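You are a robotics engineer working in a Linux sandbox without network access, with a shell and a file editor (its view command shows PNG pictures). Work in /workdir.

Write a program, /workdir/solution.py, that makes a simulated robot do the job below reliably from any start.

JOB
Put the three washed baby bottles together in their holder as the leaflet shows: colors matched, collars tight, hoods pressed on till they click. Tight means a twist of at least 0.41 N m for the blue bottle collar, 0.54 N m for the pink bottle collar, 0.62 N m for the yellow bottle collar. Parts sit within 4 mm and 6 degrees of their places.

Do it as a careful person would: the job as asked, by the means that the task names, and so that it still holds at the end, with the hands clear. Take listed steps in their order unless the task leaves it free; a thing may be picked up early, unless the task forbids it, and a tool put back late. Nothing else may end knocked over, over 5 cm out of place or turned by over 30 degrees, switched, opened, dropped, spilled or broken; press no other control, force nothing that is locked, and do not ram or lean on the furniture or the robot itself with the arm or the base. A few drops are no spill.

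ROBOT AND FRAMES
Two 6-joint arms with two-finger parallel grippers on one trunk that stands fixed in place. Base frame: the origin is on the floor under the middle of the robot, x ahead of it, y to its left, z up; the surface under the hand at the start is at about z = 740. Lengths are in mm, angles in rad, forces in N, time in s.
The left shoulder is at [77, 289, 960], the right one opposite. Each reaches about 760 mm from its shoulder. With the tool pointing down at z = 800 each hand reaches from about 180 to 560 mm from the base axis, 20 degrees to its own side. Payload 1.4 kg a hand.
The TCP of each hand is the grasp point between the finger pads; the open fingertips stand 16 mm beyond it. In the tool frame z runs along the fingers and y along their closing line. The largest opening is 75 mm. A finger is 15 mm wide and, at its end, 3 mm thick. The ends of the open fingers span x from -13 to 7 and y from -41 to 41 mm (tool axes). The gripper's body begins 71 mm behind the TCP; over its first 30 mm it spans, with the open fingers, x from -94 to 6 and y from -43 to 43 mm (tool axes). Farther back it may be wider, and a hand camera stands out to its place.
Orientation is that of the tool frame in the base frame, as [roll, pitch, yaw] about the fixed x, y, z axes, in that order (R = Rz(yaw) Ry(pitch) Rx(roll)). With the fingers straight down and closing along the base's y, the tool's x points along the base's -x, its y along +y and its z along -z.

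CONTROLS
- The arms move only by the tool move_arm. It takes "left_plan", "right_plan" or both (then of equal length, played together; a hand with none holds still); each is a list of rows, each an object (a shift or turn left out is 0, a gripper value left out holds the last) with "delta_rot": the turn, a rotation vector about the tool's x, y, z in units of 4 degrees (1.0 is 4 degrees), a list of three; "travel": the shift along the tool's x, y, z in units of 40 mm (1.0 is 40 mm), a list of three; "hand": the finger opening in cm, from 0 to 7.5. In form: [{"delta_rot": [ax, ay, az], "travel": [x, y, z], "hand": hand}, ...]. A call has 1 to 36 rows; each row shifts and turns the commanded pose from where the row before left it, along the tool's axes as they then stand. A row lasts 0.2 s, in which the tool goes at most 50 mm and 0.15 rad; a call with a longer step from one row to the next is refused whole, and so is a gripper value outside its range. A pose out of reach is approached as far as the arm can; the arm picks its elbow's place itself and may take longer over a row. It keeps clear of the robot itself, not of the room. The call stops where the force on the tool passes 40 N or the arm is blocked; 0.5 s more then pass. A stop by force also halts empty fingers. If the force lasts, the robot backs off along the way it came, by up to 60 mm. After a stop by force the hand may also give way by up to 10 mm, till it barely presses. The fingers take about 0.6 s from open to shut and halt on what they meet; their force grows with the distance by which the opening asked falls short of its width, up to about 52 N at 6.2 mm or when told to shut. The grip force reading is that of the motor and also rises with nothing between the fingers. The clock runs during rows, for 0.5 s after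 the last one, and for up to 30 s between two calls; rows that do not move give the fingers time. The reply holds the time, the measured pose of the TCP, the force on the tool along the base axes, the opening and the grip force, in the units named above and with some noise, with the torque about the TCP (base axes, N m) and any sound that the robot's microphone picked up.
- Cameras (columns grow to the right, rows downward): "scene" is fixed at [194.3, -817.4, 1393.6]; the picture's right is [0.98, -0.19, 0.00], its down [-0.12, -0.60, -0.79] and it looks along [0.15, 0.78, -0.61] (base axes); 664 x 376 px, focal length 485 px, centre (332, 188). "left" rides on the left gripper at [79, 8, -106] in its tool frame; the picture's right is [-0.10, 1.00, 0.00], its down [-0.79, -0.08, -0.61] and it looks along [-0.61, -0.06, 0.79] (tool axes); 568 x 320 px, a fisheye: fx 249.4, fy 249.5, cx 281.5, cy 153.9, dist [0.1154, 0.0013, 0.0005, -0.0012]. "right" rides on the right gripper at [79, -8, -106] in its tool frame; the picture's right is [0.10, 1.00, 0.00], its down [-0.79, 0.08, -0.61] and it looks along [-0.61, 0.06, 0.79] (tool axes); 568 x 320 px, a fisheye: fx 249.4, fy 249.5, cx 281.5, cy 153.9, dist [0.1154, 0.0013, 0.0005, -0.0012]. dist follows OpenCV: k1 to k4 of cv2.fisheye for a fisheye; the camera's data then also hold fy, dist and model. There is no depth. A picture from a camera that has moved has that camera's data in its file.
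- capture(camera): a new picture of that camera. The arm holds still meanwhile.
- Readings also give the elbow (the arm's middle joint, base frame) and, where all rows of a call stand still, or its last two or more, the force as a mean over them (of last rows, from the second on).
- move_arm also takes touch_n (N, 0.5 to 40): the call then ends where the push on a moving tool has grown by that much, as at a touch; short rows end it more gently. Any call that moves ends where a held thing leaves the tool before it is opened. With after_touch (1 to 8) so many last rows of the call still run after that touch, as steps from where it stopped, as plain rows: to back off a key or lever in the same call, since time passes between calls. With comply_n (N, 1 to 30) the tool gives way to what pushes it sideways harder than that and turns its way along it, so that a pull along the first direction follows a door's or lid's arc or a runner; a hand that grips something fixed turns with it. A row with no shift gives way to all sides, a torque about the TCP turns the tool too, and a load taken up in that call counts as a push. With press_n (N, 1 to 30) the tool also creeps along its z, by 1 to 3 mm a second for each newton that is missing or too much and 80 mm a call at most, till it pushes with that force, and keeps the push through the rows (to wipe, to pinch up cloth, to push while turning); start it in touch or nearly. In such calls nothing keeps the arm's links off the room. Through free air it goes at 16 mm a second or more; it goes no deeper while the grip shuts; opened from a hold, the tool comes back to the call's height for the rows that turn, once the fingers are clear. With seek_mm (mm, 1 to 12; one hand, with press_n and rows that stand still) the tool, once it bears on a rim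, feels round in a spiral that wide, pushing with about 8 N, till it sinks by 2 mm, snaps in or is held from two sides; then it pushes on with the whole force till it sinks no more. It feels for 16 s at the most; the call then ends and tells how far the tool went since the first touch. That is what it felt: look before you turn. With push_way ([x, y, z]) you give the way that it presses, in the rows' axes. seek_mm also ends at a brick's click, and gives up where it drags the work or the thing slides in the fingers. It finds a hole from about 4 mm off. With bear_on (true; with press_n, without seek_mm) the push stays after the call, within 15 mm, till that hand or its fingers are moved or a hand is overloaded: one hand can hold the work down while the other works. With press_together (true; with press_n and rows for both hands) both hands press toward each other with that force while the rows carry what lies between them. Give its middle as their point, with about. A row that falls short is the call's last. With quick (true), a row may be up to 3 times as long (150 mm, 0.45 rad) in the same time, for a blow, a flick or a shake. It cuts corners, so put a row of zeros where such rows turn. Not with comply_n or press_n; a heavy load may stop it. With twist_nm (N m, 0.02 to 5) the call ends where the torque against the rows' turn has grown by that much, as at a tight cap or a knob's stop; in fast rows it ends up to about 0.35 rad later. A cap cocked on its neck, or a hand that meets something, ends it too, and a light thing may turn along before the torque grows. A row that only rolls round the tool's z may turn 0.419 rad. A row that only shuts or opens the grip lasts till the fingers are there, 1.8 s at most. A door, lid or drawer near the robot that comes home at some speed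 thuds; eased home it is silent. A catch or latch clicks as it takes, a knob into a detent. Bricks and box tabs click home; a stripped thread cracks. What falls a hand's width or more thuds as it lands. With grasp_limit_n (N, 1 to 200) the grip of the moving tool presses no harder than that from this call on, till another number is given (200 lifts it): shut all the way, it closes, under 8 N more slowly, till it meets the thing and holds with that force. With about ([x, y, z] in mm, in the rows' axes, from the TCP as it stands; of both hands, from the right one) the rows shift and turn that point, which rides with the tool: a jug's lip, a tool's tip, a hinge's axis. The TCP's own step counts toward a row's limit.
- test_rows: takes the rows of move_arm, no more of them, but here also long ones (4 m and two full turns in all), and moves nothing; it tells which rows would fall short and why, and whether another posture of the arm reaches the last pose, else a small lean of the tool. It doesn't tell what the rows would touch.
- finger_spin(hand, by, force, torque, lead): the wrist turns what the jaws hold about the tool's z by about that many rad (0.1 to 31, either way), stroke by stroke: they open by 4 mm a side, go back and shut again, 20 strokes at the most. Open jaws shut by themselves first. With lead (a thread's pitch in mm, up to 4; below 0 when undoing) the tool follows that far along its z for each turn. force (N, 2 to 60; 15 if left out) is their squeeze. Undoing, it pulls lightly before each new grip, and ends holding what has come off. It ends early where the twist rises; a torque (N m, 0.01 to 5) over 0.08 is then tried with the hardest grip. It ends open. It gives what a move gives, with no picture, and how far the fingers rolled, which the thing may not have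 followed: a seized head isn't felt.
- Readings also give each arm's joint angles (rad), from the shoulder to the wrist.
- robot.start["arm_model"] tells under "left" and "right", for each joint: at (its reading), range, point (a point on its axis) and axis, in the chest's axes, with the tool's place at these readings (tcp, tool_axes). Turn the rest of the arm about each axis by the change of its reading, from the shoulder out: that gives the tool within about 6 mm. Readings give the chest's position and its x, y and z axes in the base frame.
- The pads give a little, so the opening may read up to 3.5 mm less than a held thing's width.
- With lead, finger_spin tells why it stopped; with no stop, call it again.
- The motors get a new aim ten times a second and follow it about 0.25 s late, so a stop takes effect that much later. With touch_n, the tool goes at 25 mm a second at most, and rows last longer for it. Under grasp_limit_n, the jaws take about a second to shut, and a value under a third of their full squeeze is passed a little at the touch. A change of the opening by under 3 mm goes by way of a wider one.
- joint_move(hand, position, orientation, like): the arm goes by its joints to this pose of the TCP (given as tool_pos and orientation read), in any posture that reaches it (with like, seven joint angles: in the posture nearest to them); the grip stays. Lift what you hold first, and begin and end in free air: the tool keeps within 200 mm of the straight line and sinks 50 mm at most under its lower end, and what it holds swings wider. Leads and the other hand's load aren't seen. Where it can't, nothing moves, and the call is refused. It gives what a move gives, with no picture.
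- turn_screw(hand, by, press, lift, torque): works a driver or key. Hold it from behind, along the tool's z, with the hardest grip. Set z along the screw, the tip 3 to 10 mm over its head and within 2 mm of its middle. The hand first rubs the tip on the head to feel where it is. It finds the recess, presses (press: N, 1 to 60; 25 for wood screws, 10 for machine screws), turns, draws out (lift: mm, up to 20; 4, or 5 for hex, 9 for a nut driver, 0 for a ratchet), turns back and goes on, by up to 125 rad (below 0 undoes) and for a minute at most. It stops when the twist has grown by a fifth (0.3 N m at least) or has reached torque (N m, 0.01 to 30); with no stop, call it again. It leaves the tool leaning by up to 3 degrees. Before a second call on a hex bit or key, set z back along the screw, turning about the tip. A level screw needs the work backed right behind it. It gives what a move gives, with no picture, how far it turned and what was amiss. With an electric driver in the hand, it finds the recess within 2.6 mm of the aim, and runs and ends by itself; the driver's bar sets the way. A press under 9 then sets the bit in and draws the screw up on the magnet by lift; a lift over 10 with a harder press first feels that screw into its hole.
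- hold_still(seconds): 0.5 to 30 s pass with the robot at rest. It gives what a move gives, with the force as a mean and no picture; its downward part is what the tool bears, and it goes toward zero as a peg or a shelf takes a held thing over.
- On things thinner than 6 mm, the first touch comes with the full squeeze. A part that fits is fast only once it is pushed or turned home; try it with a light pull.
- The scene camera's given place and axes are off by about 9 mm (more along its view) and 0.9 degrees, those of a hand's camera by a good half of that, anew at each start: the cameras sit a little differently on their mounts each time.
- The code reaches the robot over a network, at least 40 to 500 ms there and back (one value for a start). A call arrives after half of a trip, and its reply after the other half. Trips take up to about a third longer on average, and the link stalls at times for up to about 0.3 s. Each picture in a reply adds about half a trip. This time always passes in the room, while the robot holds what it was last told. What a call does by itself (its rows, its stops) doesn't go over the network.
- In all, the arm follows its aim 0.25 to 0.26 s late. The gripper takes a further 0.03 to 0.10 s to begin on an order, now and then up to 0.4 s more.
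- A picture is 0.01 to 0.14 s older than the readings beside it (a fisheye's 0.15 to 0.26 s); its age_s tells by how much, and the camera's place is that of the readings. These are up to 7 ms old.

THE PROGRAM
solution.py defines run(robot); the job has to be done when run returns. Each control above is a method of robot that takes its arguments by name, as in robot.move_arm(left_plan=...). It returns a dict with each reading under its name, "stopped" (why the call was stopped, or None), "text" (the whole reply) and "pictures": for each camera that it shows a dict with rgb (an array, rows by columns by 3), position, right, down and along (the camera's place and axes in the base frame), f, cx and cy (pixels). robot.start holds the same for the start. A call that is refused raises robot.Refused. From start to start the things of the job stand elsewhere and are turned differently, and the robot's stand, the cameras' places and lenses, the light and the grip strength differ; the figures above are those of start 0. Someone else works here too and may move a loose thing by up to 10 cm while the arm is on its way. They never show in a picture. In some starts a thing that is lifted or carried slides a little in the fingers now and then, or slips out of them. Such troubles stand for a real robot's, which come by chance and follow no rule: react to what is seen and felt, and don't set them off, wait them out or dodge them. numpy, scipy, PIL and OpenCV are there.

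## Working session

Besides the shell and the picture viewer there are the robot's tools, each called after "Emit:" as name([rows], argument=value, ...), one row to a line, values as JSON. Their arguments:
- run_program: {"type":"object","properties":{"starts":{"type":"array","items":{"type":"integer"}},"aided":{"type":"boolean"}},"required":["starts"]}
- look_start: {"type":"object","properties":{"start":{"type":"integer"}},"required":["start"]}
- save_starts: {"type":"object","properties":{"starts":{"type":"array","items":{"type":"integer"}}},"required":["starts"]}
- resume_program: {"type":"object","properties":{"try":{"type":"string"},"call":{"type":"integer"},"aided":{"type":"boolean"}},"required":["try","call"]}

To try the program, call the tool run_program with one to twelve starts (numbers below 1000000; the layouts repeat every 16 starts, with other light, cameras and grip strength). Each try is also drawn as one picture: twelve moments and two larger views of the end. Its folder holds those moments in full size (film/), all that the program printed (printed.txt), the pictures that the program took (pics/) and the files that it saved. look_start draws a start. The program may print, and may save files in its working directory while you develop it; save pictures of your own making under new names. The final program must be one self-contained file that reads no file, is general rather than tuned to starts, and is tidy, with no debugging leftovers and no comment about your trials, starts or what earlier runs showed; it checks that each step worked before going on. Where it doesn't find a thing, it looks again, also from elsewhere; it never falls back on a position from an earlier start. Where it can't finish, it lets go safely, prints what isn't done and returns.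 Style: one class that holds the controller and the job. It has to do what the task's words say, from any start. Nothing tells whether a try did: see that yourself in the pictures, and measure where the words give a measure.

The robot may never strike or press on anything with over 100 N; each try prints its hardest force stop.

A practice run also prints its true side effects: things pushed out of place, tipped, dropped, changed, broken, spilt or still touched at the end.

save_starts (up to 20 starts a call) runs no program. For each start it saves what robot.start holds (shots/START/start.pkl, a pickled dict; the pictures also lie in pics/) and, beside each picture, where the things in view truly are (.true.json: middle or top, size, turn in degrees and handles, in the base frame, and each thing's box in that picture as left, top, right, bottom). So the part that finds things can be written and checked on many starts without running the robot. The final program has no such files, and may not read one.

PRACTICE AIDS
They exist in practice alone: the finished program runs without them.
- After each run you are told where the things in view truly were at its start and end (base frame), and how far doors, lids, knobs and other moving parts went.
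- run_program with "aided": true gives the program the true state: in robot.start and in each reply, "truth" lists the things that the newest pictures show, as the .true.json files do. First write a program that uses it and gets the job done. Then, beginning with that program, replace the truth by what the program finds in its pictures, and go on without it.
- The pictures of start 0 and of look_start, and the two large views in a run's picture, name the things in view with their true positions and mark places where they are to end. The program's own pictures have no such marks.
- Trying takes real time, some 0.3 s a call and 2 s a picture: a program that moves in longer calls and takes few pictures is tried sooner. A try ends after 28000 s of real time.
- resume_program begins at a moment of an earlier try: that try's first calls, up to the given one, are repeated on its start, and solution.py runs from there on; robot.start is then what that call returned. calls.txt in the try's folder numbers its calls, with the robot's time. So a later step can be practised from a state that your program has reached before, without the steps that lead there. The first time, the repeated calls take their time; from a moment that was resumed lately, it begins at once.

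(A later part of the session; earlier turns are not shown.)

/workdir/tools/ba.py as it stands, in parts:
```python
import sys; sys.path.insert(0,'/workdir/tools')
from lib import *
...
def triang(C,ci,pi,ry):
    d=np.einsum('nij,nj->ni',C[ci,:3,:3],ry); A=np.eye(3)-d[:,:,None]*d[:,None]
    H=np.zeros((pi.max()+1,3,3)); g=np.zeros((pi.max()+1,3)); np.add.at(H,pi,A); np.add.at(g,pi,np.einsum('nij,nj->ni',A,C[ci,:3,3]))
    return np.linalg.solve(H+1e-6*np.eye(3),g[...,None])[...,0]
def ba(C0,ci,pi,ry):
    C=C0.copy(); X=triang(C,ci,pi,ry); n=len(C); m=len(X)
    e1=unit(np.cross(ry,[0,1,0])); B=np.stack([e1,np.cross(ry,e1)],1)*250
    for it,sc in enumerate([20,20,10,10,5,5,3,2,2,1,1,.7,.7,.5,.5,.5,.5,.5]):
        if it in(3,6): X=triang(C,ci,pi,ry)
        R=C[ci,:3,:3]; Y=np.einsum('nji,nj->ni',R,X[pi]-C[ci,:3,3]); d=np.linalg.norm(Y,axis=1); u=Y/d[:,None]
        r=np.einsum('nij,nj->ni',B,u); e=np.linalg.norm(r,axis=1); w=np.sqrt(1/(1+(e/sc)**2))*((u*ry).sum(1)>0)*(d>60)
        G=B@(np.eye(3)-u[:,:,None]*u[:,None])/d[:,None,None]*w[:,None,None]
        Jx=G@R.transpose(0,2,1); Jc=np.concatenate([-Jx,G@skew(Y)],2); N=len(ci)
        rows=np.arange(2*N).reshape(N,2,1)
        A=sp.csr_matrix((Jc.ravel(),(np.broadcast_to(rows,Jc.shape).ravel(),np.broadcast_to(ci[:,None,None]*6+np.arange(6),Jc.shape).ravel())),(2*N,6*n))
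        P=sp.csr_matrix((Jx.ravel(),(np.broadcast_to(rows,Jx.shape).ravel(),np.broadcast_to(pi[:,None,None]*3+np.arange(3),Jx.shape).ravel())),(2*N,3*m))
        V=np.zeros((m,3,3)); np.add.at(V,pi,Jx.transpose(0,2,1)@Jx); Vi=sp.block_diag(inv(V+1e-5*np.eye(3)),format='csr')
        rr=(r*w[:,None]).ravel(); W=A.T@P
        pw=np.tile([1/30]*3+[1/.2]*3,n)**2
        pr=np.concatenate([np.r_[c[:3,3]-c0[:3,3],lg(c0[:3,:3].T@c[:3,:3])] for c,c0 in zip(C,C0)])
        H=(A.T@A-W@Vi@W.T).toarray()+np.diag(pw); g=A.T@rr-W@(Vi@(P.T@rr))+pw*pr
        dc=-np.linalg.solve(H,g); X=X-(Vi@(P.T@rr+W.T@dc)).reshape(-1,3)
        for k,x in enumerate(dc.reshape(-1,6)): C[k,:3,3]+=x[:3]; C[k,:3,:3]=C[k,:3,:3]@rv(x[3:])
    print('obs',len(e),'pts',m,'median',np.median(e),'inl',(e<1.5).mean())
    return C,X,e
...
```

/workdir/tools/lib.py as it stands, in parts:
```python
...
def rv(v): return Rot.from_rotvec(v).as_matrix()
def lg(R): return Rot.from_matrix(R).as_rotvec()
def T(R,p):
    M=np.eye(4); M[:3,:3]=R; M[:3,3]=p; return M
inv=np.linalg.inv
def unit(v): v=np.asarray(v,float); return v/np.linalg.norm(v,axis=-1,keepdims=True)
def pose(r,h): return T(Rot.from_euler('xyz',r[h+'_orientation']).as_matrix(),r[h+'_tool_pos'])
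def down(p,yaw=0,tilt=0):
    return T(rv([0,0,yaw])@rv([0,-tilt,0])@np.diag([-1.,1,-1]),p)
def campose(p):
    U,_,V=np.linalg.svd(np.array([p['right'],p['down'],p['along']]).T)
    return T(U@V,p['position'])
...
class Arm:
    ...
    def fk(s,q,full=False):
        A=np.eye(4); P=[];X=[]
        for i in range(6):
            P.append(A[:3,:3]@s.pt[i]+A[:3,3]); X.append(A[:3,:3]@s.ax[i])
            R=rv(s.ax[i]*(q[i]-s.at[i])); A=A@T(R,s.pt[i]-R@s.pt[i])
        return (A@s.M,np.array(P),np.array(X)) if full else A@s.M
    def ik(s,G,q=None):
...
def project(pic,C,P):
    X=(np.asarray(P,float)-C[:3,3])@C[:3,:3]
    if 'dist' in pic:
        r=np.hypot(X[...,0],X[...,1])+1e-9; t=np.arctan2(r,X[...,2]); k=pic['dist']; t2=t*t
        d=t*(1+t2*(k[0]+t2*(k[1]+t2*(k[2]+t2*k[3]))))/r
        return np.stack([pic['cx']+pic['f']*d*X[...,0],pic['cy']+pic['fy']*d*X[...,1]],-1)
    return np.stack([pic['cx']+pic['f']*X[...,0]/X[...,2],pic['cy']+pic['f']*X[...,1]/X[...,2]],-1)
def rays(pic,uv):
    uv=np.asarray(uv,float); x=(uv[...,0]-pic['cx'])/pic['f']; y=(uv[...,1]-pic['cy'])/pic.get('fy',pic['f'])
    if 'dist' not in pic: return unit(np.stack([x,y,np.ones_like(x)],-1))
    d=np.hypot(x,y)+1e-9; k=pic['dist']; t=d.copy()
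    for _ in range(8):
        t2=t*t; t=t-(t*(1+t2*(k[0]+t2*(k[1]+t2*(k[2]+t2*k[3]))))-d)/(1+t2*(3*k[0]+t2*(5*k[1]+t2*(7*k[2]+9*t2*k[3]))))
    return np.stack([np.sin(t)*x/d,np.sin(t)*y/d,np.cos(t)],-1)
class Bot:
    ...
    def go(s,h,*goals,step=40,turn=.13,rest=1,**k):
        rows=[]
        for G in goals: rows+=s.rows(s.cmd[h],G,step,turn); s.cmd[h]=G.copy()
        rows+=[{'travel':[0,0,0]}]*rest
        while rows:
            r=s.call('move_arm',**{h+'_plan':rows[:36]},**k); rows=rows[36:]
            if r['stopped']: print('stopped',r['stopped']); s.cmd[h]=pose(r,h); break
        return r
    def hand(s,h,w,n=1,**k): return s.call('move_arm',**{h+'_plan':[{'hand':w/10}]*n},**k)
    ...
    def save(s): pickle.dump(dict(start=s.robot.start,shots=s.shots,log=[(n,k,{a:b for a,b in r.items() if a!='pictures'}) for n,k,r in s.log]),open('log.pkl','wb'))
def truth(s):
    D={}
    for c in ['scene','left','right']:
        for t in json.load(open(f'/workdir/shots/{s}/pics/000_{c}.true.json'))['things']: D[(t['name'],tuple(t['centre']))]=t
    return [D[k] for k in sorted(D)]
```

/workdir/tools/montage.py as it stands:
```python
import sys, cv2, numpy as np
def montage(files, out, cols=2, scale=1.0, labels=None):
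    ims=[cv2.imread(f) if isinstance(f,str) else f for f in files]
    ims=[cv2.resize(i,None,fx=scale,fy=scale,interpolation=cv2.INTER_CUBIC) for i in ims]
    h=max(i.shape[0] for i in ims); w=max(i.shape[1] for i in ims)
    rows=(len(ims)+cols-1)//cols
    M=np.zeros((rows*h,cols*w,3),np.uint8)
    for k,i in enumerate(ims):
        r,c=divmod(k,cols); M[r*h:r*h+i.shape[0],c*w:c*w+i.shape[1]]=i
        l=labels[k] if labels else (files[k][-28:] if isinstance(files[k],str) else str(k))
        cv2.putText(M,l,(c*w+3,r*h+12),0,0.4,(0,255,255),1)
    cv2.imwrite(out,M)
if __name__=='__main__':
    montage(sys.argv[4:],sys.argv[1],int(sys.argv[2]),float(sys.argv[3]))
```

```bash
cd /workdir
cat > /tmp/c.py <<'E'
import sys; sys.path.insert(0,'/workdir/tools')
from lib import *
X6=lambda x:T(rv(x[3:]/100),x[:3])
def tau(a,q):
    M,P,X=a.fk(q,True)
    coms=[(1,(P[1]+P[2])/2,1.2),(2,(P[2]+P[3])/2,.9),(3,(P[3]+P[4])/2,.45),(4,P[5],.4),(5,(M@[-43,0,-90,1])[:3],.6)]
    return np.array([sum(np.cross(c-P[j],[0,0,-9.81*m])@X[j] for k,c,m in coms if k>=j)/1000 for j in range(6)])
d=sys.argv[1]
B=pickle.load(open(d+'/ba.pkl','rb')); S=B['S']; C=B['C']; st=B['start']
H=['left','right']; A={h:Arm(st,h) for h in H}
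Q=np.array([np.array(p['read'][p['cam']+'_joint angles'])[J] for p in S]); TA=np.array([tau(A[p['cam']],q) for p,q in zip(S,Q)])
K=[inv(A[p['cam']].fk(q))@campose(p) for p,q in zip(S,Q)]
bl=np.zeros_like(Q)
for i in range(1,len(Q)): bl[i]=np.clip(bl[i-1]+(Q[i]-Q[i-1])/.004,-1,1)
ok=(B['e']<1.0)&~np.isin(B['ci'],[60,61]); ci=B['ci'][ok]; pi=B['pi'][ok]; uv=B['uv'][ok]
# free BA with intrinsics: look at the radial residual pattern
for h in H:
    m=np.array([S[i]['cam']==h for i in ci]); p=[s for s in S if s['cam']==h][0]
    Y=np.einsum('nji,nj->ni',C[ci[m],:3,:3],B['X'][pi[m]]-C[ci[m],:3,3]); e=project(p,np.eye(4),Y)-uv[m]; rad=uv[m]-[p['cx'],p['cy']]; rr=np.linalg.norm(rad,axis=1)
    print(h,[round(float(np.mean((e*unit(rad)).sum(1)[(rr>a)&(rr<a+40)])),3) for a in range(0,300,40)])
rng=np.random.default_rng(0); a=[];b=[]
for t in np.split(np.arange(len(pi)),np.nonzero(np.diff(pi))[0]+1):
    if len(t)>2: a+=list(t); b+=list(rng.permutation(t))
a=np.array(a); b=np.array(b); k=np.linalg.norm(C[ci[a],:3,3]-C[ci[b],:3,3],axis=1)>50; a=a[k]; b=b[k]; print(len(a))
hh=np.array([H.index(S[i]['cam']) for i in ci])
def cams(x):
    return np.array([A[p['cam']].fk(Q[i]+(y[6:12]+y[12:18]*TA[i]+y[18:24]*bl[i])/100)@K[i]@X6(y[:6]) for i,p in enumerate(S) for y in [x[29*H.index(p['cam']):][:29]]])
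def res(x):
    Cx=cams(x); R=np.zeros((len(ci),3))
    for n,h in enumerate(H):
        p=dict([s for s in S if s['cam']==h][0]); y=x[29*n+24:][:5]; p['f']+=y[0]; p['fy']+=y[0]+y[4]; p['cx']+=y[1]; p['cy']+=y[2]; p['dist']=p['dist']+[y[3]/100,0,0,0]
        R[hh==n]=rays(p,uv[hh==n])
    W=np.einsum('nij,nj->ni',Cx[ci,:3,:3],R); u=W[a]; v=W[b]; t=Cx[ci[a],:3,3]-Cx[ci[b],:3,3]
    ut=np.cross(u,t); vt=np.cross(v,t); return 250*(ut*v).sum(1)/np.sqrt((ut**2).sum(1)+(vt**2).sum(1))
for lens in (1e-4,2):
    sig=np.tile(np.r_[[4]*3,[.6]*3,[5]*6,[1.5]*6,[.3]*6,[lens]*5],2); x=np.zeros(58)
    for sc in (10,4,2,1,.5,.5):
        r=res(x); Jm=np.array([(res(x+1e-3*v)-r)/1e-3 for v in np.eye(len(x))]).T; w=1/(1+(r/sc)**2)*.3
        x=x-np.linalg.solve(Jm.T@(Jm*w[:,None])+np.diag(sig**-2.),Jm.T@(r*w)+x/sig**2)
    print('lens',lens,'median',np.median(abs(res(x))))
    for y in x.reshape(2,29): print(' mount',y[:6]*[1,1,1,.573,.573,.573],'lens',y[24:],'\n   o',y[6:12]*.573,'t',y[12:18]*.573,'b',y[18:24]*.573)
    Cx=cams(x)
    from ba import triang
    X=triang(Cx,ci,pi,B['ry'][ok]); X=X[np.bincount(pi)>5]; m=(abs(X[:,2]-740)<8)&(X[:,0]>200)&(X[:,0]<700)&(abs(X[:,1])<700)
    hist=np.histogram(X[m,2],np.arange(732,749))[0]; print(' z hist from 732',hist)
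    pickle.dump(dict(x=x,C=Cx),open(d+'/cal%d.pkl'%lens,'wb'))
E
time python3 /tmp/c.py runs/004_start0;  python3 /tmp/c.py runs/004_start5
```

```text
left [0.019, 1.205, 0.007, -0.006, -0.01, 0.001, -0.001, 0.003]
right [-0.004, -0.007, 0.002, -0.019, 0.0, -0.003, 0.003, 0.018]
21580
lens 0.0001 median 0.18943106690869382
 mount [ 3.65  2.04 -7.11 -0.29  0.14  0.1 ] lens [-0. -0. -0. -0. -0.] 
   o [ 0.27 -0.13 -0.1   1.86 -0.41 -1.28] t [0.   0.05 0.03 0.25 0.99 0.  ] b [-0.15 -0.03  0.01 -0.   -0.08 -0.05]
 mount [-2.19  4.27  4.19 -0.06  0.22  0.17] lens [ 0. -0. -0.  0. -0.] 
   o [-0.09 -0.02 -0.44  2.22  1.03 -1.53] t [ 0.    0.04  0.07  0.5   0.97 -0.01] b [-0.15 -0.02  0.02 -0.   -0.06 -0.05]
 z hist from 732 [ 0  0  0  0  3 10 11  7  4  9  5  4  6  7  7 10]
lens 2 median 0.18651423306307602
 mount [ 2.16  2.03 -6.96 -0.22  0.01  0.04] lens [-0.12 -1.38 -0.19 -0.04 -0.11] 
   o [ 0.29 -0.08 -0.14  1.87 -0.42 -1.4 ] t [0.   0.05 0.03 0.23 0.87 0.  ] b [-0.15 -0.02  0.01 -0.   -0.08 -0.04]
 mount [-2.45  4.11  3.64 -0.04  0.2   0.17] lens [ 0.51 -0.13 -0.23 -0.08 -0.32] 
   o [-0.1  -0.12 -0.19  2.23  1.03 -1.53] t [ 0.    0.04  0.03  0.53  0.98 -0.01] b [-0.16 -0.02  0.01 -0.   -0.06 -0.05]
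 z hist from 732 [ 3  0  0  1  6 10 11  5  6  4  4  6  8  8  8  6]
left [0.017, 0.022, 0.001, -0.006, -0.004, -0.118, 0.009, 0.028]
right [-0.02, 0.027, -0.017, -0.015, -0.002, -0.009, 0.0, -0.008]
25764
lens 0.0001 median 0.19399044247497518
 mount [-1.76  0.87 -9.7  -0.07 -0.04  0.09] lens [-0. -0.  0. -0. -0.] 
   o [ 1.64 -0.12 -0.25  0.57 -0.49 -3.1 ] t [0.   0.06 0.04 0.16 0.46 0.01] b [-0.15 -0.02 -0.01 -0.   -0.09 -0.04]
 mount [ 1.39 -0.22  1.82 -0.03  0.03 -0.01] lens [ 0. -0.  0.  0. -0.] 
   o [-1.87 -0.31  0.79  4.73 -1.19 -1.55] t [ 0.    0.05 -0.11  0.89  1.05 -0.01] b [-0.13 -0.03  0.03  0.01 -0.05 -0.03]
 z hist from 732 [ 1  0  1  0  2  1  5  4  6  3  5  8  9 16 10 15]
lens 2 median 0.19109854818527883
 mount [-2.69  1.64 -9.71 -0.11 -0.12  0.05] lens [-0.11 -0.83  0.57 -0.05 -0.22] 
   o [ 1.65 -0.01 -0.29  0.5  -0.49 -3.17] t [0.   0.06 0.05 0.12 0.29 0.01] b [-0.15 -0.02 -0.01 -0.01 -0.09 -0.04]
 mount [ 1.31 -0.12  0.49 -0.08  0.04 -0.  ] lens [ 0.79  0.1   0.2   0.04 -0.31] 
   o [-1.89 -0.41  0.88  4.77 -1.2  -1.58] t [ 0.    0.06 -0.11  0.88  1.16 -0.01] b [-0.13 -0.02  0.03  0.01 -0.05 -0.03]
 z hist from 732 [ 0  0  0  2  1  1  5  3  4  5  9  3  8  9  9 17]
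real	0m20.272s
user	0m20.818s
sys	0m0.382s
```

```bash
cd /workdir; cat >> tools/lib.py <<'E'
X6=lambda x:T(rv(np.asarray(x[3:])/100),x[:3])
def tau(a,q):
    M,P,X=a.fk(q,True)
    coms=[(1,(P[1]+P[2])/2,1.2),(2,(P[2]+P[3])/2,.9),(3,(P[3]+P[4])/2,.45),(4,P[5],.4),(5,(M@[-43,0,-90,1])[:3],.6)]
    return np.array([sum(np.cross(c-P[j],[0,0,-9.81*m])@X[j] for k,c,m in coms if k>=j)/1000 for j in range(6)])
class CalBot(Bot):
    def __init__(s,robot,no):
        Bot.__init__(s,robot); st=pickle.load(open(f'/workdir/shots/{no}/start.pkl','rb')); s.no=no
        x=pickle.load(open(f'/workdir/runs/004_start{no}/cal0.pkl','rb'))['x'].reshape(2,29)
        s.A={h:Arm(st,h) for h in('left','right')}; s.y=dict(zip(s.A,x)); s.bl={h:np.zeros(6) for h in s.A}
        s.Mt={h:inv(pose(st,h))@campose(st['pictures'][h])@X6(s.y[h][:6]) for h in s.A}
    def q(s,h): return np.array(s.r[h+'_joint angles'])[J]
    def call(s,name,**k):
        q0={h:s.q(h) for h in s.A}; r=Bot.call(s,name,**k)
        for h in s.A: s.bl[h]=np.clip(s.bl[h]+(s.q(h)-q0[h])/.004,-1,1)
        return r
    def dq(s,h,q): y=s.y[h]; return (y[6:12]+y[12:18]*tau(s.A[h],q)+y[18:24]*s.bl[h])/100
    def true(s,h):
        q=s.q(h); return s.A[h].fk(q+s.dq(h,q))@inv(s.A[h].fk(q))@pose(s.r,h)
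    def read(s,h,G):
        q=s.A[h].ik(G,s.q(h))
        if q is None: raise RuntimeError('out of reach %s'%G)
        return s.A[h].fk(q-s.dq(h,q))
    def to(s,h,*G,fine=0,**k):
        r=s.go(h,*[s.read(h,g) for g in G],**k)
        for i in range(fine):
            M=s.true(h); d=G[-1][:3,3]-M[:3,3]; w=lg(G[-1][:3,:3]@M[:3,:3].T)
            if np.linalg.norm(d)<.6: break
            C=s.cmd[h]; r=s.go(h,T(rv(w*.6)@C[:3,:3],C[:3,3]+d*.8))
        return r
    def shot(s,c,tag=''):
        p=Bot.shot(s,c,tag)
        if c!='scene': p['tool']=s.true(c); p['C']=p['tool']@s.Mt[c]
        return p
    def say(s,h,tag=''):
        r=s.r; M=s.true(h)
        extra=[l for l in r['text'].split('\n') if not l.startswith(('left_','right_','chest','time_s','truth','right joints','left joints'))]
        print('%-14s'%tag,'#%d'%len(s.log),M[:3,3].round(1),'F',r[h+'_contact_force'],'M',r[h+'_moment'],'w',r[h+'_gripper_width'],r[h+'_finger_force'],extra)
    def az(s,h,p): return np.arctan2(p[1]-(300 if h=='left' else -300),p[0]-60)
E
cat > solution.py <<'E'
import sys; sys.path.insert(0,'/workdir/tools')
from lib import *
def run(robot):
    b=CalBot(robot,0); h='right'
    try:
        b.go('left',down([280,420,1000],0.4))
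        for name,p,top in [('collar',[317,-15],760),('hood',[398,-20],788),('bottle',[342,-176],845),('vent',[370,-307],827),('holder',[501,-180],776),('nipple',[597,-29],777),('nipple',[363,-389],777)]:
            az=b.az(h,p)
            for yaw,tilt,up in [(0,0,25),(0,.35,25),(.3,.7,22),(0,.9,60)]:
                if name=='hood': yaw-=.5
                if name=='holder': yaw-=.45
                if name=='holder' and tilt>.5: up+=50
                if p[0]==597: up+=20
                G=down([*p,top+up],az+yaw,tilt); U=G.copy(); U[2,3]=920; V=b.true(h); V[2,3]=920
                try: b.to(h,V,U,G,rest=2)
                except RuntimeError: print('skip',name,tilt); continue
                b.say(h,name); b.shot(h,name)
    finally: b.save()
E
```

```text
(no output)
```

Emit:
run_program(starts=[0])

```text
start 0: the program ran to its end; ended at 84 s after 51 calls; force stops 0; side effects: none; picture: runs/005_start0/film.png
truly, at the start (base frame, mm): bottle holder middle [501.0, -95.0, 758.0], turned -89.0 degrees; blue baby bottle middle [439.0, 88.0, 792.0], turned -38.0 degrees; bottle vent middle [370.0, -307.0, 789.0], turned -80.0 degrees; bottle nipple middle [220.0, 149.0, 758.0], turned 20.0 degrees; pink baby bottle middle [583.0, 171.0, 792.0], turned -73.0 degrees; bottle vent middle [427.0, -298.0, 789.0], turned -80.0 degrees; bottle nipple middle [597.0, -29.0, 758.0], turned 174.0 degrees; yellow baby bottle middle [342.0, -176.0, 792.0], turned 7.0 degrees; bottle vent middle [484.0, -288.0, 789.0], turned -80.0 degrees; bottle nipple middle [363.0, -389.0, 758.0], turned 122.0 degrees; blue bottle collar middle [268.0, -185.0, 750.0], turned -93.0 degrees; blue bottle hood middle [257.0, -358.0, 764.0], turned -27.0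 degrees; pink bottle collar middle [308.0, 111.0, 750.0], turned -109.0 degrees; pink bottle hood middle [414.0, -114.0, 764.0], turned 4.0 degrees; yellow bottle collar middle [317.0, -15.0, 750.0], turned -86.0 degrees; yellow bottle hood middle [398.0, -20.0, 764.0], turned -25.0 degrees
truly, at the end (base frame, mm): bottle holder middle [501.0, -95.0, 758.0], turned -89.0 degrees; blue baby bottle middle [439.0, 88.0, 792.0], turned -38.0 degrees; bottle vent middle [370.0, -307.0, 789.0], turned -80.0 degrees; bottle nipple middle [220.0, 149.0, 758.0], turned 20.0 degrees; pink baby bottle middle [583.0, 171.0, 792.0], turned -73.0 degrees; bottle vent middle [427.0, -298.0, 789.0], turned -80.0 degrees; bottle nipple middle [597.0, -29.0, 758.0], turned 174.0 degrees; yellow baby bottle middle [342.0, -176.0, 792.0], turned 7.0 degrees; bottle vent middle [484.0, -288.0, 789.0], turned -80.0 degrees; bottle nipple middle [363.0, -389.0, 758.0], turned 122.0 degrees; blue bottle collar middle [268.0, -185.0, 750.0], turned -93.0 degrees; blue bottle hood middle [257.0, -358.0, 764.0], turned -27.0 degrees; pink bottle collar middle [308.0, 111.0, 750.0], turned -109.0 degrees; pink bottle hood middle [414.0, -114.0, 764.0], turned 4.0 degrees; yellow bottle collar middle [317.0, -15.0, 750.0], turned -86.0 degrees; yellow bottle hood middle [398.0, -20.0, 764.0], turned -25.0 degrees
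collar         #3 [320.4 -14.4 791. ] F [-0.7, -1.1, 2.9] M [-0.05, 0.01, -0.05] w 75.1 0.1 []
collar         #5 [318.6 -14.1 791.8] F [0.1, -0.7, 2.6] M [-0.03, 0.04, -0.07] w 75.1 0.0 []
collar         #7 [316.9 -11.2 789. ] F [-1.3, 0.6, 2.0] M [-0.06, 0.01, -0.06] w 75.1 0.1 []
collar         #9 [319.5 -15.1 825. ] F [0.9, -1.3, 2.4] M [-0.08, 0.06, 0.06] w 75.1 0.1 []
hood           #11 [397.1 -16.2 821.1] F [0.9, 0.2, 2.1] M [-0.11, 0.02, 0.02] w 75.1 0.0 []
hood           #13 [399.7 -20.1 820.9] F [-0.1, 0.1, 1.5] M [0.02, 0.07, 0.01] w 75.1 0.0 []
hood           #15 [399.8 -20.7 816.4] F [-0.3, -0.5, 2.3] M [-0.01, 0.05, -0.07] w 75.1 0.1 []
hood           #17 [399.5 -18.3 853.2] F [0.5, -1.3, 3.0] M [-0.12, 0.1, 0.09] w 75.1 0.2 []
bottle         #19 [ 342.3 -173.7  875. ] F [0.0, 0.1, 2.0] M [-0.1, 0.01, -0.01] w 75.1 0.2 []
bottle         #21 [ 342.2 -174.8  874.5] F [0.3, 0.7, 2.7] M [-0.01, 0.01, -0.11] w 75.1 0.1 []
bottle         #23 [ 342.5 -176.3  871.2] F [0.1, 1.4, 2.5] M [-0.05, 0.06, -0.05] w 75.1 0.1 []
bottle         #25 [ 343.7 -177.3  909.6] F [-0.2, -0.4, 2.6] M [-0.06, 0.04, 0.01] w 75.1 0.0 []
vent           #27 [ 372.1 -302.2  857.2] F [1.1, 0.6, 1.3] M [0.04, 0.03, 0.05] w 75.1 0.1 []
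vent           #29 [ 371.1 -305.8  856.2] F [0.7, 0.3, 1.9] M [0.05, 0.04, 0.0] w 75.1 0.1 []
vent           #31 [ 371.2 -306.5  852.6] F [-0.8, 0.0, 1.7] M [-0.02, 0.05, -0.03] w 75.1 0.0 []
vent           #33 [ 371.1 -306.6  891.3] F [0.3, -1.8, 1.5] M [0.02, 0.03, 0.07] w 75.1 0.0 []
skip holder 0
holder         #35 [ 504.6 -180.5  809.2] F [-0.3, -0.1, 1.9] M [-0.09, 0.02, -0.03] w 75.1 0.1 []
holder         #37 [ 501.9 -181.1  854.6] F [-0.3, 0.2, 2.7] M [-0.02, 0.06, -0.05] w 75.1 0.0 []
holder         #39 [ 502.8 -178.4  892.7] F [1.5, 0.2, 2.9] M [-0.02, 0.09, 0.09] w 75.1 0.0 []
skip nipple 0
skip nipple 0.35
nipple         #41 [602.3 -30.  828.6] F [1.3, 0.2, 1.7] M [-0.03, 0.08, -0.07] w 75.1 0.0 []
nipple         #43 [597.4 -29.6 869.9] F [-0.5, -0.2, 2.2] M [-0.02, 0.04, 0.02] w 75.1 0.1 []
nipple         #45 [ 366.6 -385.3  807.5] F [-0.4, 0.3, 1.5] M [0.04, 0.03, -0.05] w 75.1 0.0 []
nipple         #47 [ 365.4 -386.8  804.6] F [0.3, 1.5, 2.4] M [0.02, 0.09, 0.01] w 75.1 0.1 []
nipple         #49 [ 365.8 -388.5  803.7] F [0.0, 0.9, 1.8] M [0.01, 0.04, -0.08] w 75.1 0.1 []
nipple         #51 [ 362.9 -389.5  839.7] F [-0.6, -0.6, 2.9] M [0.04, 0.07, 0.08] w 75.1 0.1 []
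```

```bash
cd /workdir; cat >> tools/lib.py <<'E'
def zoom(p,P,half=45,n=460,rings=(),axis=None,C=None,gain=1.0):
    """virtual view looking at P, world-up is up"""
    C=p['C'] if C is None else C; P=np.array(P,float); z=unit(P-C[:3,3]); x=unit(np.cross(z,[0,0,1])); y=np.cross(z,x); D=np.linalg.norm(P-C[:3,3])
    g=(np.arange(n)-n/2+.5)/n*2*half; W=P+g[None,:,None]*x+g[:,None,None]*y
    uv=project(p,C,W).astype(np.float32); im=cv2.remap(np.ascontiguousarray(p['rgb'][...,::-1]),uv[...,0],uv[...,1],cv2.INTER_CUBIC)
    im=np.clip(im*gain,0,255).astype(np.uint8)
    def pr(X):
        Y=X-C[:3,3]; return np.stack([Y@x,Y@y],-1)/(Y@z)[...,None]*D/(2*half)*n+n/2-.5
    a=np.linspace(0,2*np.pi,48,endpoint=False)
    for c,r in rings:
        for u in pr(np.array(c)+r*np.stack([np.cos(a),np.sin(a),0*a],-1)): cv2.circle(im,(int(u[0]*8),int(u[1]*8)),6,(0,0,255),-1,cv2.LINE_AA,3)
    return im
E
cat > /tmp/a.py <<'E'
import sys; sys.path.insert(0,'/workdir/tools')
from lib import *
from montage import montage
D=pickle.load(open('runs/005_start0/log.pkl','rb')); S=D['shots']
O={'collar':([317,-15],750,34,[(740,24.5),(760,22),(760,14)]),'hood':([398,-20],764,40,[(740,24)]),'bottle':([342,-176],810,60,[(845,17),(740,26)]),'vent':([370,-307],815,34,[(827,7),(817,17)]),'holder':([502.5,-180],765,50,[(776,27),(776,31)]),'nipple':([363,-389],756,28,[(740,17)])}
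ims=[]
for i,p in enumerate(S):
    if i in(19,20): continue
    xy,z,half,rg=O[p['tag']]
    ims.append(zoom(p,[*xy,z],half,440,[([*xy,a],r) for a,r in rg],gain=1.2))
ims.insert(19,ims[0]*0)
montage(ims[:12],'view/a.png',4); montage(ims[12:],'view/b.png',4)
E
python3 /tmp/a.py
```

```text
(no output)
```

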